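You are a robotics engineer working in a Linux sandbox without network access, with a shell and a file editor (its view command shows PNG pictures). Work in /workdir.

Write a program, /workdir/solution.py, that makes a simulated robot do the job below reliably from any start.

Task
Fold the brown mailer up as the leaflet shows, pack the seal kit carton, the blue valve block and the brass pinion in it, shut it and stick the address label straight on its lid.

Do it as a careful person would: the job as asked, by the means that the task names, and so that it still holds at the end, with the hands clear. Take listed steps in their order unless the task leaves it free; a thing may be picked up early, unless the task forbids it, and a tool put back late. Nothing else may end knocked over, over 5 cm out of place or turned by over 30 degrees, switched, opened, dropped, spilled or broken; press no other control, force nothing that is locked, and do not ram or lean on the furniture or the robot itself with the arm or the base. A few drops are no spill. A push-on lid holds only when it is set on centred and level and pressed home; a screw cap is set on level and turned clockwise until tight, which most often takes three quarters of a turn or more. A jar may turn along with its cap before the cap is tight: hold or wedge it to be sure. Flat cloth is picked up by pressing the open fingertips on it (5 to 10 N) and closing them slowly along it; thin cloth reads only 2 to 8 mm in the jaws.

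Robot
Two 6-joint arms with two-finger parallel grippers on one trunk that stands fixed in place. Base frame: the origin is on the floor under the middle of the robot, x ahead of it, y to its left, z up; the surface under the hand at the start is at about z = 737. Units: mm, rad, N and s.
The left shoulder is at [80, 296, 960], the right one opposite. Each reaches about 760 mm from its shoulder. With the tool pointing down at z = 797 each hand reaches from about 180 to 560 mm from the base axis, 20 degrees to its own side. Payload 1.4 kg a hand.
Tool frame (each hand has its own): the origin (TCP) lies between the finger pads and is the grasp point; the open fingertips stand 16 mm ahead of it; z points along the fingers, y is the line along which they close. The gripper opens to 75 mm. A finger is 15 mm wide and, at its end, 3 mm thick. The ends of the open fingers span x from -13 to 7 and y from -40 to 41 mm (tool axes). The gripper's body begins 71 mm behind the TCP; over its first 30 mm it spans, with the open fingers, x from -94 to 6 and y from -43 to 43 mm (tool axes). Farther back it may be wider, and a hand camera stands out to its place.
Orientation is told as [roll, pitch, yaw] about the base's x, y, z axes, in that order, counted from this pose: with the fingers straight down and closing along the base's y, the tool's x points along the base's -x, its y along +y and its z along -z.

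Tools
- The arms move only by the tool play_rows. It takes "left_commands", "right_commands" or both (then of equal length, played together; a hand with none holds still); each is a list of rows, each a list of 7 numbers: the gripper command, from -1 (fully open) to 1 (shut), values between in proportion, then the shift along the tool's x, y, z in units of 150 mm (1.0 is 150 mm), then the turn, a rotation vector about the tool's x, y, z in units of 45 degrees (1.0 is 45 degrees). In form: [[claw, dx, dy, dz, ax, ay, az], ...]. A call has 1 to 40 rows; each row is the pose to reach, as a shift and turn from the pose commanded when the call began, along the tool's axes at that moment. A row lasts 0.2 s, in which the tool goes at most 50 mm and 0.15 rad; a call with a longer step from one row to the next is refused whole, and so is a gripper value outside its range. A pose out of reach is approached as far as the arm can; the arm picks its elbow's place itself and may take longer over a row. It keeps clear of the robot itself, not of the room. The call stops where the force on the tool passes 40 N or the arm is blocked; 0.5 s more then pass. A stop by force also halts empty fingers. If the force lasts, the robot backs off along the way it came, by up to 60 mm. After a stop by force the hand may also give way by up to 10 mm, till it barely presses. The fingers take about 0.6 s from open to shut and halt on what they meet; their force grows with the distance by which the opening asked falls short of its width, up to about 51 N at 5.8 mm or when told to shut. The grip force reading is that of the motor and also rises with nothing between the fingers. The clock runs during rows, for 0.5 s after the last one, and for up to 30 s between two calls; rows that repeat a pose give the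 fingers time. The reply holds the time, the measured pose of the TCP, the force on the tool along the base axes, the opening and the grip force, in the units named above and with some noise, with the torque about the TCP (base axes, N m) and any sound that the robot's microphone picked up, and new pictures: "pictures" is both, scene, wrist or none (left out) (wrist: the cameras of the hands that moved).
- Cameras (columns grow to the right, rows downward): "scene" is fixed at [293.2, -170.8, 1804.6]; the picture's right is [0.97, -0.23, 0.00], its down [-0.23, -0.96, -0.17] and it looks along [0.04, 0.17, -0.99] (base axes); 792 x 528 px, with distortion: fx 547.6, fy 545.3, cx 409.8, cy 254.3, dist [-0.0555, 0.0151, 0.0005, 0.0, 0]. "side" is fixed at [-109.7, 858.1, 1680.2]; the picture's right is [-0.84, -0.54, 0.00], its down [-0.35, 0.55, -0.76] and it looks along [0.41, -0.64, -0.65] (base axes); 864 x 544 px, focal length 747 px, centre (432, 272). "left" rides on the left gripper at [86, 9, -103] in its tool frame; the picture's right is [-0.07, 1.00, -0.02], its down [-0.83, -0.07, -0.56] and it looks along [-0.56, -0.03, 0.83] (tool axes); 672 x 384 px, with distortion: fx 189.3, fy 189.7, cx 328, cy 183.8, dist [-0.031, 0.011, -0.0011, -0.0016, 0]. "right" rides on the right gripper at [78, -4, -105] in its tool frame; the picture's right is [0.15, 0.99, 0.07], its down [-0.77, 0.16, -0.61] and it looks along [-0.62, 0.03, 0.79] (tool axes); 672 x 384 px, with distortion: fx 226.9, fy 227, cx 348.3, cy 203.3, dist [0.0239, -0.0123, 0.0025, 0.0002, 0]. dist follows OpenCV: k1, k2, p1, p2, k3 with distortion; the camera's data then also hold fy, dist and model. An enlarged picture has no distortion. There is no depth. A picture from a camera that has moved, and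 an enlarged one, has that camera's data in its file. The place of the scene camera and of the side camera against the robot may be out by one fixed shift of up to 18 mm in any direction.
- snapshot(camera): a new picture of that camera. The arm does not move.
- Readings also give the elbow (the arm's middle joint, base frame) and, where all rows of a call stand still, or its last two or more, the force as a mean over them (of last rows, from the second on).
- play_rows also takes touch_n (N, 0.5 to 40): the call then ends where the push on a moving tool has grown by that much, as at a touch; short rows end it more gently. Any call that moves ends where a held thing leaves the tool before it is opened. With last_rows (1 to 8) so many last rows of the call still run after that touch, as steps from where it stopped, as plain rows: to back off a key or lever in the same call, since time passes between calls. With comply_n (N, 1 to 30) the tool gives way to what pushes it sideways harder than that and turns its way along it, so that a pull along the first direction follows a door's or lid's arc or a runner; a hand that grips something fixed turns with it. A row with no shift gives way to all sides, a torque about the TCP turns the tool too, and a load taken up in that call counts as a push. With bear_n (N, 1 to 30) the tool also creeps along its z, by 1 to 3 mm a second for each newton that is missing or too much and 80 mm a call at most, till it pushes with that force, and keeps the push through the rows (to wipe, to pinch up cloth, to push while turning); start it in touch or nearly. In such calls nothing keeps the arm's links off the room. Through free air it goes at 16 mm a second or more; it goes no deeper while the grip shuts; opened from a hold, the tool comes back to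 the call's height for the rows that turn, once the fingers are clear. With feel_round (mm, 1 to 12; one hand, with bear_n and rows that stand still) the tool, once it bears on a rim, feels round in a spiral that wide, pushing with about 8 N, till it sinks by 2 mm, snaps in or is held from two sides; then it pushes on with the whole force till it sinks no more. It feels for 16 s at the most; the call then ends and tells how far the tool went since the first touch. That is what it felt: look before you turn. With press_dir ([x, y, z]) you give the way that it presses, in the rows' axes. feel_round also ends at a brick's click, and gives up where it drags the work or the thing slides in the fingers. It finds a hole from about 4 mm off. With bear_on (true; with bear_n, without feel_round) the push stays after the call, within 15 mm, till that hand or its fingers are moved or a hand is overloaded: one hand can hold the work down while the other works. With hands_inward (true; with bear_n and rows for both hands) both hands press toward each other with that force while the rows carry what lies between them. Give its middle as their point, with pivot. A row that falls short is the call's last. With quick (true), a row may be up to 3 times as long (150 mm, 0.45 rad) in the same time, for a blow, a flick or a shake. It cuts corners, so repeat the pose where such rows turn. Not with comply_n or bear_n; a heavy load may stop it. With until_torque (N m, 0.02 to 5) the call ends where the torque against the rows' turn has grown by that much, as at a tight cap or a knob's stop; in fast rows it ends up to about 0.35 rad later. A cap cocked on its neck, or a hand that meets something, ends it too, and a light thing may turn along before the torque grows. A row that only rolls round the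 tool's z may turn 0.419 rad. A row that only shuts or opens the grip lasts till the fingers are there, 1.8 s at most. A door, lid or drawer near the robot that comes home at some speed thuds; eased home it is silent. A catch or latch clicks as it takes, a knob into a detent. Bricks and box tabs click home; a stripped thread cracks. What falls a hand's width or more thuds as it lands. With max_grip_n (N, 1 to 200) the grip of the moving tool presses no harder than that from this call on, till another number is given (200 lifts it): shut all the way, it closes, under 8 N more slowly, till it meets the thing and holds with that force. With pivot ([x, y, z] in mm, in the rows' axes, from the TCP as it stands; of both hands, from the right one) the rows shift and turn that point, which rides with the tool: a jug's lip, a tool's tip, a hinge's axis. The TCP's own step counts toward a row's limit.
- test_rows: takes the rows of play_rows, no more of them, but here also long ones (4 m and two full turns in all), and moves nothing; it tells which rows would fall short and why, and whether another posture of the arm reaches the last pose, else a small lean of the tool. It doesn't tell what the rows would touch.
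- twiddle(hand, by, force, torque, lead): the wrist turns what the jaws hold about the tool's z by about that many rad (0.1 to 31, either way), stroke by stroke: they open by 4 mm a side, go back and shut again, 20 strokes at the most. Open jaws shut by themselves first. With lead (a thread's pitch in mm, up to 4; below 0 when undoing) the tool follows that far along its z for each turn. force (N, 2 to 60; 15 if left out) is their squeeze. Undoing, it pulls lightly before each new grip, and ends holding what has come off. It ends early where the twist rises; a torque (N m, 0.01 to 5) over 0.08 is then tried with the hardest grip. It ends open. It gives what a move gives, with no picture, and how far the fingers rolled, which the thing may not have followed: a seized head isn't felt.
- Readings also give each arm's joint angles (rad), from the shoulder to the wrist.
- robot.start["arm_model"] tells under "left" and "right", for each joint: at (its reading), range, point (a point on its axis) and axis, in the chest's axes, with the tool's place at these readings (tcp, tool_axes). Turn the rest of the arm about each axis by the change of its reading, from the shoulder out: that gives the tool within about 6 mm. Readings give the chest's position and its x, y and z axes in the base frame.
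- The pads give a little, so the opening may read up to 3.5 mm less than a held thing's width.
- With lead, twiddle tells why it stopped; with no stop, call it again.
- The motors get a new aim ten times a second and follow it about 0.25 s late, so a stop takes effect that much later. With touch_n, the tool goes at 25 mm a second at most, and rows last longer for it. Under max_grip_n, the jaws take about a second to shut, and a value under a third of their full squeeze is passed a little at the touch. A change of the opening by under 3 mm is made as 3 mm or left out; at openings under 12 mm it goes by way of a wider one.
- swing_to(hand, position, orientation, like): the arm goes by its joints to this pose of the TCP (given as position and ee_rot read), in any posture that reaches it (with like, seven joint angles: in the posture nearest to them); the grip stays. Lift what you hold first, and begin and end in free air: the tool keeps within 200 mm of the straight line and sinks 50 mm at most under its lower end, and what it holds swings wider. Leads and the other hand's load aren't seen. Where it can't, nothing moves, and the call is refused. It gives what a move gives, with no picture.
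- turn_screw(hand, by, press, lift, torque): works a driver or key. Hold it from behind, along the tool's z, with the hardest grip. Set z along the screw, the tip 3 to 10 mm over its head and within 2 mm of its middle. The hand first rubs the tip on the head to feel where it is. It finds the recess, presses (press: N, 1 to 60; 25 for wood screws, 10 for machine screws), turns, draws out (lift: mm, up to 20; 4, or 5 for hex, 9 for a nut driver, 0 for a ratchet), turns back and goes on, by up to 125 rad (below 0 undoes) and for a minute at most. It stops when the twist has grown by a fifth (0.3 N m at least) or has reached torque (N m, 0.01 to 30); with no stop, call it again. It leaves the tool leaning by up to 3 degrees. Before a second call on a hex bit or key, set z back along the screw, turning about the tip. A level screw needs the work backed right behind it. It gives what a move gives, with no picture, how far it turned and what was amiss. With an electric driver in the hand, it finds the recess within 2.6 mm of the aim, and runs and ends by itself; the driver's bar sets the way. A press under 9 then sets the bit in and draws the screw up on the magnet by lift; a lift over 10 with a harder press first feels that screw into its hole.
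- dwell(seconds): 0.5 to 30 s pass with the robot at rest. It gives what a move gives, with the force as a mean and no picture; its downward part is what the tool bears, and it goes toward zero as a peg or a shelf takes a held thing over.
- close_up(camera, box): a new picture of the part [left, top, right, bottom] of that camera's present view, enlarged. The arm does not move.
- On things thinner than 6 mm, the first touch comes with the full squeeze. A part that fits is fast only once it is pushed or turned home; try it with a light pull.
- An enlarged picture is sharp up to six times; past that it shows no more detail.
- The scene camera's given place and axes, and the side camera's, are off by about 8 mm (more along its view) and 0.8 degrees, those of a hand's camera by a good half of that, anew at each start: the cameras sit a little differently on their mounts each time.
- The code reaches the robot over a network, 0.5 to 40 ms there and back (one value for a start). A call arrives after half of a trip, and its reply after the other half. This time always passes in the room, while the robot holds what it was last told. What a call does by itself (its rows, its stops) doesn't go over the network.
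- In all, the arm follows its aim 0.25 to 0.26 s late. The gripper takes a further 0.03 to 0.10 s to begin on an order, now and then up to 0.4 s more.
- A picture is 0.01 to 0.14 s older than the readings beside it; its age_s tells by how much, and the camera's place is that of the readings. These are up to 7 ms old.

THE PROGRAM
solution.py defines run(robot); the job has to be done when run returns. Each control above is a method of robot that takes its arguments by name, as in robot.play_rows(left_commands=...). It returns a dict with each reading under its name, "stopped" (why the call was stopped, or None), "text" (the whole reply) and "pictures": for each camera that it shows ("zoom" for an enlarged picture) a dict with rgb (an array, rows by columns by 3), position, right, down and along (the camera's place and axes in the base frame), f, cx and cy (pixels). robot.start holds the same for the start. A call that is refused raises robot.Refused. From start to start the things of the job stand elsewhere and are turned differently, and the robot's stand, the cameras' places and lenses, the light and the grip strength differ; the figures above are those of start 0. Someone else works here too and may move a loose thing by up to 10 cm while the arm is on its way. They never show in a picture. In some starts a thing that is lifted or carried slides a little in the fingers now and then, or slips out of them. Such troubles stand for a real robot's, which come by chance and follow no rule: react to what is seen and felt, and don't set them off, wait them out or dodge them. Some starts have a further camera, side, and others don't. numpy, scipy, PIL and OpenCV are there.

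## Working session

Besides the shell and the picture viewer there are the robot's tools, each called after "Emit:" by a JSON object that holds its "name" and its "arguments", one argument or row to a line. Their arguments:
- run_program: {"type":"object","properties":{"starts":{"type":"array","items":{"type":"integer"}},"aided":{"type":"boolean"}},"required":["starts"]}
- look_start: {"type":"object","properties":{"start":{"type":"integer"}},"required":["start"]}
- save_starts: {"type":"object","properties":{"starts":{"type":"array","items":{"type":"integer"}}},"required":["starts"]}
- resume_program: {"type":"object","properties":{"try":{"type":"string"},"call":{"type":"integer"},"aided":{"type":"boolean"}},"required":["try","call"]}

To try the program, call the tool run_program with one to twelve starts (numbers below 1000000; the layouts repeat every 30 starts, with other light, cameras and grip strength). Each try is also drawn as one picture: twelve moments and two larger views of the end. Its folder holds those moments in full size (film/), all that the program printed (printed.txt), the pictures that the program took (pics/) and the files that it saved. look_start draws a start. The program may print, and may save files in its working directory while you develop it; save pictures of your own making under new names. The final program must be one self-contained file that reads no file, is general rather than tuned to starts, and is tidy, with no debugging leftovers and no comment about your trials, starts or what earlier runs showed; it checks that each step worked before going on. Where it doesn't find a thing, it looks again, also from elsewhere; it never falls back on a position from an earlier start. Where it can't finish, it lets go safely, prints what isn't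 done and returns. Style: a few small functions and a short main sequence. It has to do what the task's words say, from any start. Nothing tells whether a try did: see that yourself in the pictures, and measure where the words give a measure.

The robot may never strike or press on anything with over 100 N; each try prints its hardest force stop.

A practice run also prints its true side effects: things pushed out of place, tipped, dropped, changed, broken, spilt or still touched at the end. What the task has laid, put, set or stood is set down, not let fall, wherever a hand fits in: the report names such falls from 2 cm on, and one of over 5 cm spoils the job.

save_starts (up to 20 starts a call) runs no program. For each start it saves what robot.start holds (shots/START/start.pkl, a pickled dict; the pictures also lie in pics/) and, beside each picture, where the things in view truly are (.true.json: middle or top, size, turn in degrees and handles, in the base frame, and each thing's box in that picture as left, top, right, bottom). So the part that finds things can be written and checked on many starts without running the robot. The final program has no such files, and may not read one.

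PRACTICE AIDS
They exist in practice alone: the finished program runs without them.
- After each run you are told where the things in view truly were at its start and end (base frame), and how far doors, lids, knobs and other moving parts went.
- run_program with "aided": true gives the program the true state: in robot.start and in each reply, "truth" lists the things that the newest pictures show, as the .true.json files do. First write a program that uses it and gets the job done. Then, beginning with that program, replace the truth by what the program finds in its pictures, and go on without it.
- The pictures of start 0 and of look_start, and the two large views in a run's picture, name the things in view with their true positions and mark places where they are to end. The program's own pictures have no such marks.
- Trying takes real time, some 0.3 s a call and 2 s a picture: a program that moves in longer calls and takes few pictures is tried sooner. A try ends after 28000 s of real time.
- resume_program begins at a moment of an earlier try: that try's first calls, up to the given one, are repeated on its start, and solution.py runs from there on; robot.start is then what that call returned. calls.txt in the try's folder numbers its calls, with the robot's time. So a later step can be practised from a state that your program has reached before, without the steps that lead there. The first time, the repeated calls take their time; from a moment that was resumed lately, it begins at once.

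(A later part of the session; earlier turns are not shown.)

```bash
cd /workdir && cat src/model.py src/vision.py src/bench.py
```

```text
# ---------------------------------------------------------------- the mailer

def blank():
    """The panels of the flat blank: name -> (parent, the way it lies from its crease, crease, outline).
    x runs from the middle of the floor toward the lid, y to the left."""
    def across(*half):
        return np.array(half + tuple((x, -y) for x, y in half[::-1]))

    def along(*half):
        return np.array(half + tuple((-x, y) for x, y in half[::-1]))

    panels = {"floor": (None, X, 0, across((-66.5, 108.3), (66.5, 108.3))),
              "front": ("floor", -X, 66.5, across((-138.4, 105), (-66.5, 105))),
              "back": ("floor", X, 66.5, across((66.5, 105), (139.4, 105))),
              "lid": ("back", X, 139.4, across((139.4, 97), (268.5, 97))),
              "tuck": ("lid", X, 268.5, across((268.5, 92.3), (315.6, 92.3), (329.7, 85.8), (335.6, 72.5)))}
    ear = np.array([(69.5, 105), (69.5, 166.6), (120.8, 166.6), (134.3, 141.5), (136.7, 105)])
    wing = np.array([(141.5, 97), (146.6, 114.9), (157, 130.4), (175.8, 147), (196.7, 160.3), (239.6, 160.3), (262, 97)])
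    for side, s in ("left", 1), ("right", -1):
        panels[side + " front ear"] = "front", s * Y, 105, ear * (-1, s)
        panels[side + " back ear"] = "back", s * Y, 105, ear * (1, s)
        panels[side + " wing"] = "lid", s * Y, 97, wing * (1, s)
        panels[side + " outer"] = "floor", s * Y, 108.3, along((67.4, 108.3), (67.4, 181.3)) * (1, s)
        panels[side + " top"] = side + " outer", s * Y, 181.3, along((63.6, 181.3), (63.4, 188)) * (1, s)
        panels[side + " inner"] = side + " top", s * Y, 188, along((63.4, 188), (60.5, 258.4)) * (1, s)
    return panels


PANELS = blank()


class Mailer:
    """Where the mailer lies (x, y, the table's height, heading) and how far each crease is folded."""
    thickness = 2

    def __init__(self, *pose):
        self.pose = vec(*pose)
        self.fold = {name: np.zeros(1) for name in PANELS}

    @property
    def R(self):
        return spin(self.pose[3] * Z)

    def __call__(self, *p):
        """From the mailer's axes to the robot's."""
        return self.pose[:3] + np.squeeze(p) @ self.R.T

    def local(self, p):
        return (p - self.pose[:3]) @ self.R

    def placed(self, sign, p, R, gap=None, force=0 * X, *rest):
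        """Takes a waypoint from the mailer's axes, with y counted toward the hand's own side, to the robot's."""
        mirror = vec(1, sign, 1)
        axes = self.R * mirror
        return (None if p is None else self(p * mirror), None if R is None else axes @ R * mirror, gap, axes @ force, *rest)

    def folded(self, degrees, *names):
        for name in names:
            self.fold[name][:] = degrees

    def frames(self):
        """For each panel the axes and the origin that carry it from the flat blank to its place."""
        frames = {None: (self.R, self(0, 0, 1.5))}
        for name, (parent, out, crease, _) in PANELS.items():
            R, origin = frames[parent]
            turned = R @ spin(vec(out[1], -out[0], 0) * self.fold[name])
            frames[name] = turned, origin + (R - turned) @ out * crease
        return frames

    def faces(self):
        """Each panel's corners and normal."""
        frames = self.frames()
        return [(frames[name][1] + panel[3] @ frames[name][0].T[:2], frames[name][0][:, 2]) for name, panel in PANELS.items()]

    def pattern(self):
        faces = [(self.local(corners), CARD) for corners, _ in self.faces()]
        return np.median([corners[:, 2].max() for corners, _ in faces]), 8, faces

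    @staticmethod
    def edges(brown, light):
        """How much each point along some outward lines of pixels looks like the card's edge."""
        card = brown[:, :-12] > np.nanpercentile(np.append(brown[:, 0], 0.4), 65) - 0.15
        return (brown[:, 4:-8] - brown[:, 8:-4]) * card * (light[:, 12:] > 0.45 * light[:, :-12])


class Label:
    """Where the label lies: its middle, and the heading of its long side."""
    thickness = 0

    def __init__(self, *pose):
        self.pose = vec(*pose)
        self.camera_side = None  # of the hand that is to take it: 1 for left, -1 for right

    def faces(self):
        return [(self.pose[:3] + oblong(-48, 48, -32, 32, 0) @ spin(self.pose[3] * Z).T, Z)]

    @staticmethod
    def edges(brown, light):
        return np.log(light[:, 4:-8] / light[:, 8:-4])


def oblong(x0, x1, y0, y1, z):
    return vec((x0, y0, z), (x1, y0, z), (x1, y1, z), (x0, y1, z))


def covered(faces, eye, points):
    """Which rays from the eye through these points meet one of the faces."""
    hit = np.zeros(len(points), bool)
    for corners, normal in faces:
        depth = (corners[0] - eye) @ normal / ((points - eye) @ normal + 1e-9)
        inward = np.cross(normal, np.roll(corners, -1, 0) - corners)
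        sides = (eye + (points - eye) * depth[:, None]) @ inward.T - (corners * inward).sum(1)
        hit |= (depth > 0) & ((sides >= 0).all(1) | (sides <= 0).all(1))
    return hit


def rim(box):
    """Points along the mailer's outline as seen from above, and the directions out of it."""
    weights, _, _, out = silhouette(box.faces(), box(1e4 * Z), 0)
    return (weights @ np.vstack([corners for corners, _ in box.faces()]))[::4], out[::4]


def silhouette(faces, eye, thickness):
    """Points of the faces' edges that stand against the background, as weights of the corners;
    also the shift from the middle of the card to its skin, and the directions along and out of the edges."""
    corners = np.vstack([c for c, _ in faces])
    rows, first, pick = [], 0, np.eye(len(corners))
    for face, normal in faces:
        for i in range(len(face)):
            a, b = first + i, first + (i + 1) % len(face)
            edge = corners[b] - corners[a]
            out = unit(np.cross(edge, corners[a] - eye))
            out *= np.sign(out @ (corners[a] - face.mean(0)))
            rest = normal * np.sign(normal @ out) * thickness / 2, unit(edge), out
            for k in np.linspace(0, 1, int(np.linalg.norm(edge) / 4) + 2)[1:-1]:
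                rows.append((pick[a] * (1 - k) + pick[b] * k, *rest))
        first += len(face)
    weights, skin, along, out = map(np.array, zip(*rows))
    points = weights @ corners
    free = ~covered(faces, eye, points + out) & ~covered(faces, eye, points + 4 * out)
    return weights[free], skin[free], along[free], out[free]


# ---------------------------------------------------------------- seeing

ARM_SPREAD = vec(1, 1, 1, 3, 3, 3, 10, 5, 3, 0.8, 0.8, 4, 4, 4, 0.3, 0.3, 0.3)
SCENE_SPREAD = vec(25, 25, 15, 0.6, 0.6, 0.6)


class View:
    """A picture. Its camera's place is put right by `error`, which may get better known later."""

    def __init__(self, picture, error, hand=None):
        self.data, self.error, self.hand, self.reading = picture, error, hand, hand and hand.reading
        self.rgb = cv2.GaussianBlur(picture["rgb"].astype("f"), (0, 0), 0.8)
        self.light = self.rgb.mean(2)
        self.brown = (self.rgb[..., 0] - self.rgb[..., 2]) / (self.light + 20)

    def camera(self):
        eye, axes = self.data["position"], np.column_stack([self.data[k] for k in ("right", "down", "along")])
        if not self.hand:
            return eye + self.error[:3], spin(self.error[3:]) @ axes
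        (p0, R0), (p, R) = self.reading, self.hand.true(*self.reading)
        return p + R @ ((eye - p0) @ R0 + self.error[11:14]), R @ spin(self.error[14:]) @ R0.T @ axes

    def pixels(self, points):
        (eye, axes), lens = self.camera(), self.data
        d = (points - eye) @ axes
        x, y = np.moveaxis(d[..., :2] / np.maximum(d[..., 2:], 1), -1, 0).clip(-9, 9)
        r, (k1, k2, p1, p2, k3) = np.minimum(x * x + y * y, 6), lens.get("dist", np.zeros(5))
        bulge = 1 + r * (k1 + r * (k2 + r * k3))
        return np.stack([lens["cx"] + lens["f"] * (x * bulge + 2 * p1 * x * y + p2 * (r + 2 * x * x)),
                         lens["cy"] + lens.get("fy", lens["f"]) * (y * bulge + p1 * (r + 2 * y * y) + 2 * p2 * x * y)], -1)


def sample(image, pixels):
    return cv2.remap(image, pixels.astype("f"), None, cv2.INTER_LINEAR, borderValue=(np.nan,) * 3)


def match_edges(view, thing, reach):
    """Pairs the thing's silhouette with the edges that the picture shows within `reach` pixels of it.
    Returns a function of the thing's corners that tells by how many pixels each pair misses."""
    faces = thing.faces()
    weights, skin, along, out = silhouette(faces, view.camera()[0], thing.thickness)
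    points = weights @ np.vstack([c for c, _ in faces]) + skin
    here, ahead, outside = view.pixels(np.array([points, points + along, points + out]))
    normal = unit((ahead - here)[:, ::-1] * (1, -1) + 1e-9)
    normal *= np.sign((normal * (outside - here)).sum(1))[:, None]
    offsets = np.arange(-reach - 3, reach + 3.1, 0.5)
    lines = here[:, None] + offsets[:, None] * normal[:, None]
    step = np.nan_to_num(thing.edges(sample(view.brown, lines), sample(view.light, lines)))
    found = step.max(1) > 0.07
    goal = (here * normal).sum(1) + offsets[6:-6][step.argmax(1)]
    return lambda corners: ((view.pixels(weights @ corners + skin) * normal).sum(1) - goal)[found]


def match_fingertips(views):
    """The same for a hand's open fingertips: they are what stays dark in all of its pictures."""
    view, light = views[0], np.max([v.light for v in views], axis=0)

    def tips(back=0):
        p, R = view.hand.true(*view.reading)
        return view.pixels(p + np.array([(6, 39, -back), (6, -39, -back)]) @ R.T)

    seen = []
    for tip, root in zip(tips(), tips(20)):
        near = tip + np.moveaxis(np.mgrid[-22:22:0.25, -22:22:0.25], 0, -1)
        patch = sample(light, near)
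        dark = near[patch < np.percentile(patch, (3, 50)).mean()]
        ahead = dark @ unit(tip - root)
        seen.append(dark[ahead > ahead.max() - 2].mean(0))
    return lambda corners: np.tile((tips() - seen).ravel(), 100)


def align(views, thing, unknowns, reach=24, also=()):
    """Tunes the unknowns, given as (array, spread), until the thing's silhouette fits the pictures.
    Returns how many points of it lie on an edge in the end."""
    spread = np.concatenate([np.broadcast_to(s, len(a)) for a, s in unknowns])
    start = np.concatenate([a for a, _ in unknowns])

    def misses(change):
        values = iter(start + change * spread)
        for array, _ in unknowns:
            array[:] = [next(values) for _ in array]
        corners = np.vstack([c for c, _ in thing.faces()])
        return np.concatenate([match(corners) for match in matches])

    change, nudges = np.zeros(len(start)), np.eye(len(start))
    for width in np.geomspace(reach, 3, 7).round():
        matches = [match_edges(view, thing, width) for view in views] + list(also)
        miss = misses(change)
        slope = np.column_stack([misses(change + 0.01 * nudge) - miss for nudge in nudges]) / 0.01
        step = 0 * change
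        for _ in range(6):
            weighted = slope.T / (1 + ((miss + slope @ step) * 4 / width) ** 2) / (10 * width)
            step = -np.linalg.solve(weighted @ slope + nudges, weighted @ miss + change)
        change += step
        miss = misses(change)
    return (abs(miss) < 1.5).sum()


def rough_shift(views, box):
    """By how much the mailer has to be shifted to have the most card inside its outline and the least outside."""
    (points, out), shifts = rim(box), ground(0 * X, 160, 160, 5).reshape(-1, 1, 3)
    card = [[sample(view.brown, view.pixels(points + shifts + k * out)) for k in (-24, -8, 8, 24)] for view in views]
    return shifts[np.nansum(np.einsum("vksp,k->svp", card, (1, 1, -1, -1)), axis=(1, 2)).argmax(), 0]


def solid(outline, height, sides, top):
    return [(oblong(*outline, height * k), colour) for k, colour in ((0, sides), (0.5, sides), (1, top))]


# How the things look on a table that is GREY: height, mm for each pixel, and coloured faces.
GREY, CARD = vec(150, 150, 150), vec(190, 155, 110)
CIRCLE = np.array([toward(X, Y, a) for a in range(0, 360, 20)])
PATTERNS = {
    "label": (75, 4, solid((-24, 94, -60, 60), 75, (40, 40, 40), (70, 70, 70)) + [(oblong(-48, 48, -32, 32, 75), (185, 185, 182))]),
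    "carton": (16, 2.5, solid((-35, 35, -23, 23), 16, (105, 103, 98), (190, 190, 185)) + [(oblong(-35, 35, 6, 23, 16), (85, 150, 105))]),
    "block": (16, 2.5, solid((-33, 33, -16, 16), 16, (20, 55, 125), (30, 85, 170))),
    "pinion": (16, 2.5, [(17 * CIRCLE, (85, 72, 50)), (17 * CIRCLE + 16 * Z, (130, 110, 75))])}


def ground(middle, length, width, step):
    """A level grid of points around `middle`."""
    return middle + np.moveaxis(np.mgrid[-length / 2:length / 2:step, -width / 2:width / 2:step, :1][..., 0], 0, -1)


def table_colour(view, grid):
    pixels = view.pixels(grid)
    brown = sample(view.brown, pixels)
    return np.nanmedian(sample(view.rgb, pixels)[brown < np.nanpercentile(brown, 30) + 0.15], axis=0)


def contrast(rgb, table):
    """How colours differ from the table's: lighter, warmer, greener, and in all. Great differences level off at 1."""
    shades = np.nan_to_num(np.log((rgb + 15) / (table + 15)), nan=-1) @ vec((0.3, 0.3, 0.3), (1, 0, -1), (-1, 2, -1)).T
    size = np.linalg.norm(shades, axis=-1, keepdims=True)
    return (np.dstack([shades, size]) / np.hypot(size, 0.3)).astype("f")


def spot(view, pattern, middle, length, width, turns=range(0, 360, 12), under=GREY):
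    """Seeks a thing on a part of the table. Returns how well it matches (1 at best), its place and its heading."""
    height, coarse, faces = pattern
    for step in coarse, coarse / 2.5:
        eye = view.camera()[0] - middle
        r = int((max(np.linalg.norm(corners[:, :2], axis=1).max() for corners, _ in faces) + 6 * coarse) / step)
        grid, found = ground(middle + height * Z, length + 2 * r * step, width + 2 * r * step, step), []
        seen = contrast(sample(view.rgb, view.pixels(grid)), table_colour(view, grid[::2, ::2]))
        for angle in turns:
            drawn = np.tile(under, (2 * r + 1, 2 * r + 1, 1))
            for corners, colour in faces:
                rays = corners @ spin(angle * Z).T - eye
                outline = (eye + rays * (height - eye[2]) / rays[:, 2:])[:, 1::-1] / step + r
                cv2.fillPoly(drawn, [np.int32(outline * 16)], tuple(colour), shift=4)
            ideal = contrast(drawn, under)
            near = ndimage.distance_transform_edt(ideal[..., 3] == 0) * step < 5.5 * coarse
            match = (2 * cv2.matchTemplate(seen, ideal, cv2.TM_CCORR)
                     - cv2.matchTemplate((seen ** 2).sum(2), near.astype("f"), cv2.TM_CCORR)) / (ideal ** 2).sum()
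            found.append((match.max(), grid[r:-r, r:-r].reshape(-1, 3)[match.argmax()] - height * Z, angle))
        score, middle, heading = max(found, key=lambda f: f[0])
        length, width, turns = 6 * coarse, 6 * coarse, heading + np.arange(-8, 9)
    return score, middle, (heading + 180) % 360 - 180


# ---------------------------------------------------------------- the work bench

TABLE = ground(vec(500, 50, 0), 900, 1500, 5)
BESIDE = vec(-40, 230, 160), leaning(30, 12)  # a pose beside the mailer, out of the scene camera's way


class Bench(Arms):
    """The arms together with the cameras and with what is known of the things."""

    def __init__(self, robot):
        super().__init__(robot)
        self.box, self.label, self.parts, self.plan = Mailer(380, 0, 740, 0), Label(0, 0, 0, 0), {}, {}
        self.scene_error, self.blocks, self.free_top = np.zeros(6), BODY, None

    def view(self, hand):
        reply = self.robot.snapshot(camera=hand.side)
        return View(reply["pictures"][hand.side], hand.error, hand)

    def overview(self, middle=None, radius=None):
        """The scene camera's picture: all of it, or enlarged around a place."""
        if middle is None:
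            return View(self.robot.snapshot(camera="scene")["pictures"]["scene"], self.scene_error)
        whole = View(self.robot.start["pictures"]["scene"], self.scene_error)
        ring = whole.pixels(middle + radius * CIRCLE)
        part = np.clip([ring.min(0), ring.max(0)], 0, whole.light.shape[::-1]).astype(int)
        return View(self.robot.close_up(camera="scene", box=part.ravel().tolist())["pictures"]["zoom"], self.scene_error)

    def locate(self):
        """Sees where the mailer has got to and how its creases stand. Returns the picture."""
        for span in 0, 300, 600:
            box = deepcopy(self.box)
            if span:
                self.park()
                turns = box.pose[3] + np.arange(-60, 61, 12)
                box.pose[:] = np.append(*spot(self.overview(), box.pattern(), box.pose[:3], span, span, turns)[1:])
            view = self.overview(box(60, 0, 0), 340)
            keep(self, view)  #DEV
            count = align([view], box, [(box.pose, (20, 20, 0, 6))] + [(angle, 8) for angle in box.fold.values() if angle % 90])
            located(self, view, count / len(silhouette(box.faces(), view.camera()[0], 0)[0]), box)  #DEV
            if count > 0.55 * len(silhouette(box.faces(), view.camera()[0], 0)[0]):
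                self.box = box
                return view
        raise Failed("the mailer is not to be seen as it should be")

    def check_folds(self):
        """Sees to it that no card shows any more where the folded panels lay."""
        view, points = self.locate(), self.box(ground(100 * X, 480, 520, 5).reshape(-1, 3))
        brown = sample(view.brown, view.pixels(points)[None])[0]
        card = [covered(self.box.faces(), view.camera()[0], points + 8 * way) for way in CIRCLE[::3]]
        bare = covered(Mailer(*self.box.pose).faces(), self.box(1e4 * Z), points) & ~np.any(card, 0) & (self.inland(points) > 10)
        limit = (np.nanpercentile(brown[np.all(card, 0)], 75) + np.nanmedian(brown[~np.any(card, 0)])) / 2
        log('  stray', 25 * (brown[bare] > limit).sum())  #DEV
        self.expect(25 * (brown[bare] > limit).sum() < 1000, "a flap has not stayed folded")

    def inland(self, points):
        """How far points are from the table's edge and from whatever stands on it for good."""
        return ndimage.map_coordinates(self.free_top, np.moveaxis(points - TABLE[0, 0], -1, 0)[:2] / 5, order=1, cval=-99)

    def easiest(self, hand, choices, path, enough=12, blocks=None):
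        """Returns the first choice whose path(choice) leaves the hand enough room, or else the best one; and that room."""
        rooms = []
        for choice in choices:
            rooms.append(hand.room_along(path(choice), blocks or self.blocks))
            if rooms[-1] > enough:
                break
        return choices[np.argmax(rooms)], max(rooms)

    def work(self, hand, *waypoints, **options):
        """Plays waypoints given in the mailer's axes. If the other hand holds it down, that one braces against the push."""
        steps, other = {hand: hand.steps(self.box.placed(hand.sign, *w) for w in waypoints)}, self.other(hand)
        if other.push[2] < -5:
            steps[other] = [(other.p, other.R, other.gap, other.push * Z - 0.65 * force * LEVEL) for *_, force in steps[hand]]
        self.play(steps, **options)

    def other(self, hand):
        return self.right if hand is self.left else self.left

    def above(self, hand, p):
        """A place over p that is higher than the things on the table, and easier to reach."""
        return p + max(0, self.box.pose[2] + 130 - p[2]) * (Z + (vec(330, 300 * hand.sign, 0) - p) * LEVEL / 700)

    def travel(self, hand, p, R):
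        start, end = self.above(hand, hand.p), self.above(hand, p)
        if start[2] > hand.p[2] + 5:
            self.go(hand, to(start))
        self.swing(hand, end, R)
        if end[2] > p[2] + 5:
            self.go(hand, to(p))

    def reach(self, hand, p, R):
        self.travel(hand, *self.box.placed(hand.sign, p, R)[:2])

    def where(self, hand):
        return self.box.local(hand.at) * (1, hand.sign, 1)

    def meets(self, hand):
        """Whether something stands against the hand's push."""
        return hand.force @ unit(hand.push) > 1.6

    def clicks(self):
        return self.heard.count("click")

    def holds(self, hand, least, most):
        return least < hand.width < most

    def pinches(self, hand, least, most, what):
        self.expect(self.holds(hand, least, most), f"the fingers are {hand.width:.0f} mm apart on {what}")

    def park(self, *hands):
        for hand in hands or self.hands:
            aside = vec(0, 540 * hand.sign, 960)
            if not np.allclose(hand.p, aside):
                self.travel(hand, aside, attitude(-Z, -Y * hand.sign))

    def withdraw(self, hand):
        """Lets go of whatever the hand has, a part only after setting it down, and backs out."""
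        if hand.gap == 0 and hand.width > 20:
            with suppress(Failed):
                self.go(hand, to(hand.at * LEVEL + (self.box.pose[2] + 3) * Z), touch_n=10)
        with suppress(Failed):
            self.go(hand, to(hand.at, hand.axes), to(gap=min(hand.width + 14, 75), wait=0.6), to(hand.at - 45 * hand.axes[:, 2], speed=60))
        with suppress(Failed):
            self.go(hand, to(self.above(hand, hand.p) + 10 * hand.sign * Y), max_grip_n=200)

    def retreat(self):
        """Takes both hands away, the one that holds the work down last."""
        for hand in sorted(self.hands, key=lambda hand: -hand.push[2]):
            self.withdraw(hand)
        self.park()

    def expect(self, condition, complaint):
        if not condition:
            raise Failed(complaint)


class Rehearsal(Bench):
    """Goes through a step in thought only, and notes the hands' poses from where the mailer lies at first."""

    def __init__(self, bench, box):
        super().__init__(bench.robot)
        self.box, self.origin, self.label, self.blocks, self.poses = deepcopy(box), box(0, 0, 0), bench.label, bench.blocks, {}
        for hand, real in zip(self.hands, bench.hands):
            hand.error, hand.p, hand.R = real.error, *box.placed(hand.sign, *BESIDE)[:2]

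    def play(self, steps, **options):
        for hand in steps:
            for hand.p, hand.R, hand.gap, hand.push in steps[hand]:
                hand.reading = hand.aim_for(hand.p, hand.R, 0 * X)
                for p, R in (hand.p, hand.R), hand.aim_for(hand.p, hand.R, hand.push):
                    roughly = hand.sign, *p // 12, *R.ravel() // 0.15, hand.gap // 15
                    self.poses[roughly] = hand.sign, p - self.origin, R, hand.gap

    def swing(self, hand, p, R):
        self.play({hand: [(p, R, hand.gap, 0 * X)]})

    def meets(self, hand):
        return True

    def clicks(self):
        return 2

    def holds(self, hand, least, most):
        return True

    def expect(self, condition, complaint):
        pass
```

```bash
cd /workdir && cat src/find.py src/fold.py
```

```text
# ---------------------------------------------------------------- finding the things

LOOKS = [((0, 60, 120), -Z, Y - X), ((40, 190, 50), (0, -0.1, -1), -X), ((0, 120, 60), (0, -1.2, -1), -X),
         ((60, 60, 50), (0.6, -0.3, -1), -X), ((20, 40, 50), (0.6, -0.4, -1), Y), ((-90, 70, 50), -Z, Y),
         ((-60, 200, 100), -Z, Y - X)]


def seek(bench, name):
    """Looks for a thing all over the table, if need be with the hands' cameras too. Returns its place and heading."""
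    bench.park()
    wanted = PATTERNS.get(name) or bench.box.pattern(), vec(450, 50, bench.box.pose[2]), 640, 1360
    found = [spot(bench.overview(), *wanted)]
    for hand, x, y in (bench.left, 390, 340), (bench.left, 280, 520), (bench.right, 390, -380):
        if found[-1][0] < 0.42:
            bench.swing(hand, vec(x, y, 950), DOWN)
            found.append(spot(bench.view(hand), *wanted))
            bench.park(hand)
    score, place, heading = max(found, key=lambda f: f[0])
    spotted(bench, name, score, place, heading, len(found))  #DEV
    bench.expect(score > 0.32, f"the {name} is not to be seen")
    return place, heading


def calibrate(bench, around):
    """Learns where the hands and the cameras truly are, from pictures of the flat blank taken around a given pose."""
    views = {hand: [] for hand in bench.hands}
    for hand in bench.hands:
        bench.go(hand, to(gap=75))
        for p, pointing, camera_side in LOOKS:
            p, R = around.placed(hand.sign, p, attitude(pointing, camera_side))[:2]
            if room(bench.blocks, hand.sign, *hand.aim_for(p, R, 0 * X), 75) > 6:
                with suppress(Failed):
                    bench.travel(hand, p, R)
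                    views[hand].append(bench.view(hand))
        bench.park(hand)
    everything = sum(views.values(), [bench.overview(bench.box(90, 0, 0), 330)])
    keep(bench, *everything)  #DEV
    if not bench.scene_error.any():
        bench.scene_error[:3] = rough_shift(everything[1:], bench.box)
        bench.box.pose[:3] += bench.scene_error[:3]
    unknowns = [(bench.box.pose, (30, 30, 10, 5)), (bench.scene_error, SCENE_SPREAD)] + [(hand.error, ARM_SPREAD) for hand in views]
    count = align(everything, bench.box, unknowns, 40, [match_fingertips(v) for v in views.values()])
    calibrated(bench, count, len(everything))  #DEV
    if count < 200 * len(everything):
        for error, _ in unknowns[1:]:
            error[:] = 0
        raise Failed("the cameras do not agree on where the mailer lies")


def map_table(bench):
    """The bare top is what has the table's smoothly changing colour and hangs together with the mailer's place."""
    view, grid = bench.overview(), TABLE + bench.box.pose[2] * Z
    rgb, colour, (x, y, _) = sample(view.rgb, view.pixels(grid)), table_colour(view, grid), np.moveaxis(grid / 500, -1, 0)
    terms = np.dstack([x ** 0, x, y, x * x, x * y, y * y])
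    for limit in 0.5, 0.4, 0.35:
        top = contrast(rgb, colour)[..., 3] < limit
        colour = (terms @ np.linalg.lstsq(terms[top], rgb[top], rcond=None)[0]).clip(0)
    card = covered(bench.box.faces(), bench.box(1e4 * Z), grid.reshape(-1, 3)).reshape(top.shape)
    parts = [np.linalg.norm(grid - place, axis=-1) < 55 for place, _ in bench.parts.values()]
    top = ndimage.median_filter(top, 5) | ndimage.binary_dilation(card, iterations=2) | np.any(parts, axis=0)
    cores = ndimage.label(ndimage.distance_transform_edt(top) > 10)[0]
    top = ndimage.distance_transform_edt(cores != np.median(cores[card & (cores > 0)])) <= 10
    top |= card | ndimage.binary_closing(top, iterations=4)
    bench.free_top = 5 * (ndimage.distance_transform_edt(top) - ndimage.distance_transform_edt(~top))
    save(np.nan_to_num(np.where((abs(bench.free_top) < 6)[..., None], (255, 0, 0), rgb))[::-1, ::-1].astype(np.uint8))  #DEV


def fit_label(view, label):
    """Fits the label's outline to a picture, from several headings."""
    tries = [Label(*label.pose + (0, 0, 0, turn)) for turn in (0, -12, 12, -24, 24)]
    label.pose = max(tries, key=lambda each: align([view], each, [(each.pose, (8, 8, 0, 5))], 14)).pose


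def find_label(bench):
    place, heading = seek(bench, "label")
    label = bench.label
    label.pose[:] = *place + 75 * Z, heading
    fit_label(bench.overview(label.pose[:3], 160), label)
    spotted(bench, 'label', 1, label.pose[:3], label.pose[3], 0)  #DEV
    bench.blocks = [*BODY, (label.pose[:3] + 23 * toward(X, Y, label.pose[3]) - 75 * Z, label.pose[3], (71, 60, 75))]


def survey(bench):
    place, heading = seek(bench, "mailer")
    bench.box = Mailer(*place, heading)
    calibrate(bench, Mailer(380, 0, 820, 0))
    find_label(bench)
    if label_grip(bench, (-1, 1))[1] < 5:
        nudge_feeder(bench)
    bench.label.camera_side = label_grip(bench, (-1, 1))[0][1]
    bench.parts = {name: seek(bench, name) for name in PARTS}
    map_table(bench)


# ---------------------------------------------------------------- making room

def apart(a, b):
    """How far poses of the mailer are from each other, in mm at its flaps."""
    return np.sqrt((a - b) ** 2 @ vec(1, 1, 0, 9))


class Need:
    """The space that one way of doing a step takes around the mailer, and the place chosen for it."""

    def __init__(self, bench, box, action):
        rehearsal = Rehearsal(bench, box)
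        action(rehearsal)
        self.action, self.fold, self.poses = action, rehearsal.box.fold, list(rehearsal.poses.values())
        grid = box(ground(100 * X, 480, 480, 60).reshape(-1, 3))
        self.outline = box.local(np.vstack([rim(box)[0], grid[covered(box.faces(), box(1e4 * Z), grid)]])) * LEVEL
        self.place = None

    def room(self, bench, places):
        origin, R = places[:, :3], np.array([spin(heading * Z) for heading in places[:, 3]])
        hands = [room(bench.blocks, sign, origin + R @ p, R @ axes, gap) for sign, p, axes, gap in self.poses]
        return np.min([self.spare(bench, places) / 2, *hands], axis=0)

    def spare(self, bench, places):
        """How far the outline stays from what is in its way. It may hang over the table's near edge."""
        spokes = np.array([self.outline @ spin(heading * Z).T for heading in places[:, 3]])
        edge, overhang = places[:, None, :3] + spokes, 0.3 * (67 - spokes[..., 0]).clip(0)
        return np.minimum((bench.inland(edge) + overhang).min(1), outside(edge, *bench.blocks[-1]))

    def route(self, bench, start):
        """Poses from `start` to the chosen place, each moved aside as far as the outline needs."""
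        aside = np.array([(x, y, 0, 0) for x in range(-120, 41, 8) for y in range(-80, 81, 16)])
        poses = np.linspace(start, self.place, int(apart(start, self.place) / 20) + 3)[1:]
        poses[:, 2] = start[2]
        for pose in poses[:-1]:
            pose += aside[(self.spare(bench, pose + aside).clip(None, 6) - np.linalg.norm(aside, axis=1) / 3).argmax()]
        return poses


def make_plan(bench):
    """Chooses how each step is done and where the mailer lies for it, so that the hands have room and it is seldom moved."""
    z, options = bench.box.pose[2], {}
    places = np.array([(x, y, z, h) for x in range(290, 451, 10) for y in range(-100, 221, 20) for h in range(-40, 36, 5)])
    box, cost = Mailer(390, 0, z, 0), apart(places, bench.box.pose) / 100

    def trips(place):
        return apart(places, place) / 40 + 2 * (places != place).any(1)

    for name, (_, _, ways) in STEPS.items():
        needs = [Need(bench, box, way) for way in ways]
        rooms = np.array([need.room(bench, places) for need in needs])
        cost = [(trips(place) + cost).min() for place in places] + 10 * np.exp(-rooms.max(0) / 3) + (apart(places, box.pose) / 180) ** 2
        options[name], box.fold = (needs, rooms, cost), needs[0].fold
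    best = cost.argmin()
    for name, (needs, rooms, cost) in reversed(options.items()):
        best = (trips(places[best]) + cost).argmin()
        bench.plan = {name: needs[rooms[:, best].clip(None, 10).argmax()], **bench.plan}
        bench.plan[name].place = places[best]
        bench.plan[name].note = f'{rooms[:, best].max():.0f}' + 'abcd'[rooms[:, best].clip(None, 10).argmax()] * (len(rooms) > 1)  #DEV
    planned(bench)  #DEV


def make_room(bench, name):
    """Slides the mailer to the place chosen for a step, unless it lies well enough."""
    need, slide = bench.plan[name], STEPS[name][0]
    for slack in 2, 2, 2.5, 3, 4, 6:
        here, there = need.room(bench, np.array([bench.box.pose, need.place]))
        if apart(bench.box.pose, need.place) < (32 if here > min(there - slack, 5) else 2.5 * slack):
            return
        slide(bench, [pose for pose in need.route(bench, bench.box.pose) if abs(pose[3] - bench.box.pose[3]) < 42])
        bench.locate()
    raise Failed("the mailer does not slide to where there is room")


def drag(bench, route, grip=vec(10, 140, 3)):
    """Presses a fingertip of each hand on the mailer and slides it along. The fingers go a quarter farther, as they creep on the card."""
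    box, heading = bench.box, (bench.box.pose[3] + route[-1][3]) / 2
    stops = [box] + [Mailer(*box.pose + 1.25 * (pose - box.pose)) for pose in route]
    askew = spin(-heading * Z) * (0.87, 0.87, 1) if abs(heading) > 32 else np.eye(3)

    def stroke(choice):
        p, R = choice
        return [to(box(p + 40 * Z), R, 0), to(box(p + 20 * Z)), to(box(p - 3 * Z), speed=60), to(force=-8 * Z),
                *(to(b(p), force=3 * unit(b(p) - a(p)) - 8 * Z, speed=300) for a, b in zip(stops, stops[1:]))]

    strokes = {}
    for hand in bench.hands:
        p = askew @ (grip * (1, hand.sign, 1))
        out = unit((box(p) - shoulder(hand.sign)) * LEVEL)
        choices = [(p + ahead * X, attitude(k * out - Z - 0.2 * hand.sign * Y, side))
                   for ahead in (0, 35) for side in (-X, hand.sign * np.cross(Z, out)) for k in (0, 0.3, 0.6)]
        strokes[hand] = stroke(bench.easiest(hand, choices, stroke)[0])
        bench.travel(hand, *strokes[hand][0][:2])
    bench.move({hand: path[:4] for hand, path in strokes.items()})
    bench.move({hand: path[4:] for hand, path in strokes.items()})
    state(bench, 'drag')  #DEV
    for _ in range(2):
        bench.move({hand: [to(hand.p + (path[-1][0] - hand.at).clip(-8, 8) * LEVEL, force=None)] for hand, path in strokes.items()})
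    state(bench, 'drag')  #DEV
    bench.move({hand: [to(hand.at, force=-8 * Z), to(), to(hand.at + 20 * Z)] for hand in strokes})
    box.pose[:] = route[-1]
    bench.retreat()


# ---------------------------------------------------------------- folding

# Where and how a wall is pinched, and how far apart the fingers may then be.
FRONT_WALL = vec(-72, 60, 46), attitude((0.1, -0.45, -1), Y), (0.8, 5)
SIDE_WALL = vec(28, 105, 22), leaning(39, 0), (6, 13)


def finger(R, gap, side):
    """From the middle between the fingertips to the one on this side."""
    return R[:, 1] * np.sign(R[:, 1] @ side) * gap / 2


def hold_down(bench, hand, x, y, R=attitude((0, -0.6, -1), Y), gap=60):
    p = vec(x, y, 3)
    bench.reach(hand, p + 95 * Z, R)
    bench.work(hand, to(p + 20 * Z, R, gap), to(p - 2 * Z, speed=60), to(p, force=-18 * Z))
    state(bench, 'hold')  #DEV


def hold_wall(bench, hand, wall, force=0):
    p, R, widths = wall
    bench.reach(hand, (p - 60 * R[:, 2]) * LEVEL + 128 * Z, R)
    bench.work(hand, to(gap=40), to(p, speed=80), to(gap=0, wait=0.6), to(force=-force * Z))
    state(bench, 'wall')  #DEV
    bench.pinches(hand, *widths, "a wall")


def leave(bench, hand, *waypoints):
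    """Takes a hand out of the scene camera's way along these waypoints, or else as best it can."""
    try:
        bench.work(hand, *waypoints, to(*BESIDE))
    except Failed as e:  #DEV
        log('NOTE leave', e); bench.withdraw(hand); bench.park(hand)  #DEV
    except Failed:
        bench.withdraw(hand)
        bench.park(hand)


def let_go(bench, hand, gap=None):
    p, back = bench.where(hand), -hand.R[:, 2] @ bench.box.R * (1, hand.sign, 1)
    leave(bench, hand, to(p), to(gap=gap, wait=0.4), to(p + 50 * back + 50 * Z))


def lift_edge(bench, hand, crease, out, length, R, angle, gap=70, stiff=True):
    """Presses one finger's pad against the cut edge of a flap that lies flat and carries it up round its crease.
    A stiff flap can be felt on the finger then."""
    pivot = crease - finger(R, gap, out)
    beside = pivot + (length + 8) * out
    bench.reach(hand, beside + 45 * Z, R)
    for down in 3, 5, 2:
        bench.work(hand, to(beside + 45 * Z, R, gap), to(beside - 3 * Z, speed=60), to(force=-5 * Z))
        level = (bench.where(hand) - beside) * Z
        bench.work(hand, to(pivot + length * out + level, force=-7 * out - down * Z, speed=30))
        state(bench, 'edge')  #DEV
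        radius = np.clip((bench.where(hand) - pivot) @ out, length - 12, length)
        bench.work(hand, *(to(pivot + radius * toward(out, Z, a), force=-(7 if stiff else 5) * toward(out, Z, a - 20), speed=80)
                           for a in np.arange(angle, 5, -12)[::-1]))
        state(bench, 'lift')  #DEV
        if bench.meets(hand) or not stiff:
            break


def ear_grip(end, wall, ear, slant, along=44, out=38):
    """The pose for pinching an ear at the front (-1) or back (1) end, with its wall and itself folded that far."""
    up, inward = toward(end * X, Z, wall), toward(Z, -end * X, wall)
    way = toward(Y, inward, ear)
    return vec(66.5 * end, 105, 1.5) + along * up + out * way, attitude(-toward(way, up, slant), -end * up)


def raise_front(bench, side):
    hand = getattr(bench, side)
    hold_down(bench, bench.other(hand), -25, 55)
    lift_edge(bench, hand, vec(-95, 105, 0), Y, 61.6, leaning(0, 6), 48)
    bench.work(hand, to(bench.where(hand)), to((-100, 165, 50)))
    state(bench, 'rel')  #DEV
    R = ear_grip(-1, 0, 38, 4)[1]
    bench.work(hand, to((-110, 185, 38), R, 24), to((-110, 152, 15), speed=60), to(*ear_grip(-1, 0, 36, 4), speed=40), to(gap=0, wait=0.6))
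    state(bench, 'pinch')  #DEV
    bench.pinches(hand, 0.8, 5, "the front ear")
    bench.work(hand, *(to(*ear_grip(-1, a, 43, 4)) for a in (10, 20, 30)), to(wait=1))
    state(bench, 'up')  #DEV
    bench.work(hand, to(*ear_grip(-1, 16, 38, 4)), to(gap=24, wait=0.4), to(*ear_grip(-1, 16, 38, 4, out=85)))
    R = attitude((0, -0.3, -1), -X)
    bench.work(hand, to((-110, 155, 60), R, 0), to((-112, 156, 3), speed=80), to(force=-4 * Z, wait=14))
    state(bench, 'flat')  #DEV
    leave(bench, hand, to((-110, 156, 90)))
    let_go(bench, bench.other(hand))
    bench.box.folded(14, "front")


def bend_front(bench, side, y):
    hand, crease, R = getattr(bench, side), vec(-66.5, y, 0), attitude((0.1, -0.2, -1), Y)
    hold_down(bench, bench.other(hand), 25, 37 - y, attitude((0, -0.8, -1), -X), 0)
    lift_edge(bench, hand, crease, -X, 69, R, 60, gap=50)
    R, pivot = attitude((0.12, -0.6, -1), Y), crease - finger(R, 20, -X) + 8 * Y
    bench.other(hand).push = -13 * Z
    for a, f in (80, 4), (95, 6), (110, 6.5), (125, 6), (140, 5), (152, 4), (156, 9), (158, 14):
        bench.work(hand, to(pivot + 53 * toward(-X, Z, a) + 3 * Z, R, 20, force=f * toward(Z, X, a), speed=20))
        state(bench, a)  #DEV
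    bench.work(hand, to(wait=3))
    state(bench, 'over')  #DEV
    leave(bench, hand, *(to(pivot + 58 * toward(-X, Z, a)) for a in (130, 105, 80)), to(pivot + (-10, 0, 130)))
    let_go(bench, bench.other(hand))
    bench.box.folded(81, "front")


def fold_front_ear(bench, side):
    """One finger swings the ear in and squeezes it toward the wall, which the other finger backs."""
    hand = getattr(bench, side)
    R, hinge, other = FRONT_WALL[1], vec(-72, 105, 46), bench.other(hand)
    hold_wall(bench, other, FRONT_WALL, 15)

    def straddle(angle, behind):
        inner = 38 * toward(Y, X, angle) - 3 * toward(X, -Y, angle)
        return to(hinge + (inner[0] - behind) / 2 * X + inner[1] * Y, R, max(inner[0] + behind, 0), speed=60)

    bench.reach(hand, hinge + (-26, 40, 80), R)
    bench.work(hand, to(gap=0), to(hinge + (-26, 40, 0), speed=70))
    for a, b in (20, 14), (50, 14), (75, 14), (95, 14), (120, 10), (145, 4), (160, 2):
        bench.work(hand, straddle(a, b))
        state(bench, a)  #DEV
    leave(bench, hand, to(wait=2), straddle(130, 8), straddle(100, 12), straddle(75, 12), to(hinge + (12, 15, 80)))
    let_go(bench, other, 30)
    bench.box.folded(85, side + " front ear")


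def fold_back_ear(bench, side):
    hand, crease, R = getattr(bench, side), vec(90, 105, 0), leaning(4, 11)
    hold_down(bench, bench.other(hand), 30, 55)
    lift_edge(bench, hand, crease, Y, 61.6, leaning(1, 6), 60)
    for a in (85, 110, 130, 148, 160):
        bench.work(hand, to(crease - finger(R, 28, Y) + 46 * toward(Y, Z, a) + 3 * Z, R, gap=28, force=1.5 * toward(Z, -Y, a), speed=70))
        state(bench, a)  #DEV
    leave(bench, hand, to(wait=2), *(to(crease - finger(R, 28, Y) + 48 * toward(Y, Z, a)) for a in (135, 110, 80)), to(crease + 130 * Z))
    let_go(bench, bench.other(hand))
    bench.box.folded(85, side + " back ear")


def raise_back(bench, ahead):
    """The hands swing the back wall up by its ears, one after the other; the right one keeps hold.
    While both have hold and the lid is off the table, they slide the mailer ahead by so many mm."""
    for hand, first, last, slant in (bench.left, 0, 46, -5), (bench.right, 46, 91, 45):
        p, R = ear_grip(1, first, 88, slant, 38, 38)
        bench.reach(hand, p + 50 * Z, attitude((0.2, 0, -1), -X))
        bench.work(hand, to(p + 45 * Z, R, 36), to(p, speed=80), to(gap=0, wait=0.6), to(force=-6 * Z))
        state(bench, 'pinch')  #DEV
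        bench.pinches(hand, 0.8, 5, "the back ear")
        if first:
            bench.box.pose[:3] = bench.box(ahead * X)
            bench.move({each: [to(), to(each.p + ahead * bench.box.R[:, 0], speed=60), to(force=-6 * Z)] for each in bench.hands})
            state(bench, 'ahead')  #DEV
            let_go(bench, bench.left, 30)
        bench.work(hand, *(to(*ear_grip(1, wall, 88, slant, 38, 38), force=-6 * Z) for wall in np.linspace(first, last, 5)))
        state(bench, last)  #DEV
    bench.box.folded(88, "back")


def tip_box(bench, hand, degrees):
    """The hand that holds one side rocks the box on that side's lower edge, which raises the other side."""
    edge, turn = bench.box(0, 110 * hand.sign, 0), spin(-hand.sign * degrees * bench.box.R[:, 0])
    bench.go(hand, to(edge + turn @ (hand.p - edge), turn @ hand.R, force=hand.push * Z))
    state(bench, 'tip')  #DEV


def roll_side(bench, hand):
    """The outer finger brings the flap up and over the ears; then it backs the wall while the inner one rolls it in."""
    def astride(inner, outer):
        (y, z), (wide, rise) = np.add(inner, outer) / 2, np.subtract(outer, inner)
        return to((25, y, z), leaning(36, np.degrees(np.arctan2(-rise, wide))), np.hypot(wide, rise), -2.5 * Z, 60)

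    foot, ridge, R = vec(0, 108.3, 0), vec(10, 104, 74), leaning(32, 17)
    tip_box(bench, bench.other(hand), 6)
    lift_edge(bench, hand, foot, Y, 150, leaning(3, 18), 32, 50, stiff=False)
    tip_box(bench, bench.other(hand), -6)
    bench.work(hand, *(to(foot + r * toward(Y, Z, a) - finger(R, 50, Y), R) for r, a in ((130, 38), (127, 52), (124, 70), (124, 86))),
               *(to(ridge + 46 * toward(Y, Z, a) - finger(R, gap, Y), R, gap, 2.5 * toward(Z, -Y, a), 60)
                 for a, gap in ((110, 50), (135, 50), (160, 50), (175, 50), (175, 0))))
    state(bench, 'level')  #DEV
    tips = [((75, 103), (76, 103)), ((78, 105), (152, 96)), ((75, 102), (138, 62)), ((58, 94), (106, 62)),
            ((52, 74), (106, 58)), ((56, 52), (108, 48)), ((68, 36), (110, 36)), ((83, 22), (111, 22))]
    bench.work(hand, *(astride(*pair) for pair in tips))
    state(bench, 'in')  #DEV
    bench.work(hand, to((28, 105, 32), leaning(39, 0), 0, wait=0.6))
    state(bench, 'sq')  #DEV


def press_tabs(bench, hand):
    """Leans the palm on the ridge of the rolled wall, which the fingers keep shut, till both tabs click."""
    p = vec(28, 105, 20)
    bench.heard, hand.contact = "", vec(8, 0, -82)
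    for force in 22, 28, 31, 33:
        bench.work(hand, to(gap=14), to(p, gap=0, wait=0.6), to(p, force=-force * Z, speed=30, wait=0.6), max_grip_n=5)
        state(bench, force)  #DEV
        bench.work(hand, to(p), max_grip_n=200)
        if bench.clicks() > 1:
            break
        bench.work(hand, to(p + 12 * Z, wait=0.6))
    hand.contact = 0 * X
    bench.expect(bench.clicks(), "the tabs have not clicked home")


def finish_side(bench, hand):
    for _ in range(3):
        roll_side(bench, hand)
        if bench.holds(hand, 6, 13):
            break
        let_go(bench, hand, 30)
    bench.pinches(hand, 6, 13, "the rolled wall")
    press_tabs(bench, hand)
    for each in bench.other(hand), hand:
        let_go(bench, each, 30)
    bench.box.folded(90, *(f"{hand.side} {panel}" for panel in ("outer", "top", "inner", "front ear", "back ear")))
    bench.box.folded(88, "front")
    bench.box.folded(0.1, "lid")


def first_side(bench, ahead):
    raise_back(bench, ahead)
    finish_side(bench, bench.left)


def second_side(bench):
    hold_wall(bench, bench.left, SIDE_WALL, 10)
    finish_side(bench, bench.right)


def shift(bench, route):
    """Slides the mailer along by a wall that stands."""
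    wall, hands = (SIDE_WALL, [bench.left]) if bench.box.fold["left outer"] else (FRONT_WALL, bench.hands)
    paths = {hand: [Mailer(*pose).placed(hand.sign, *to(*wall[:2], 0, speed=80)) for pose in (bench.box.pose, *route)] for hand in hands}
    hand = max(hands, key=lambda hand: hand.room_along(paths[hand], bench.blocks))
    hold_wall(bench, hand, wall)
    bench.box.pose[:] = route[-1]
    bench.go(hand, *paths[hand])
    bench.settle(hand)
    state(bench, 'shift')  #DEV
    let_go(bench, hand, 30)
```

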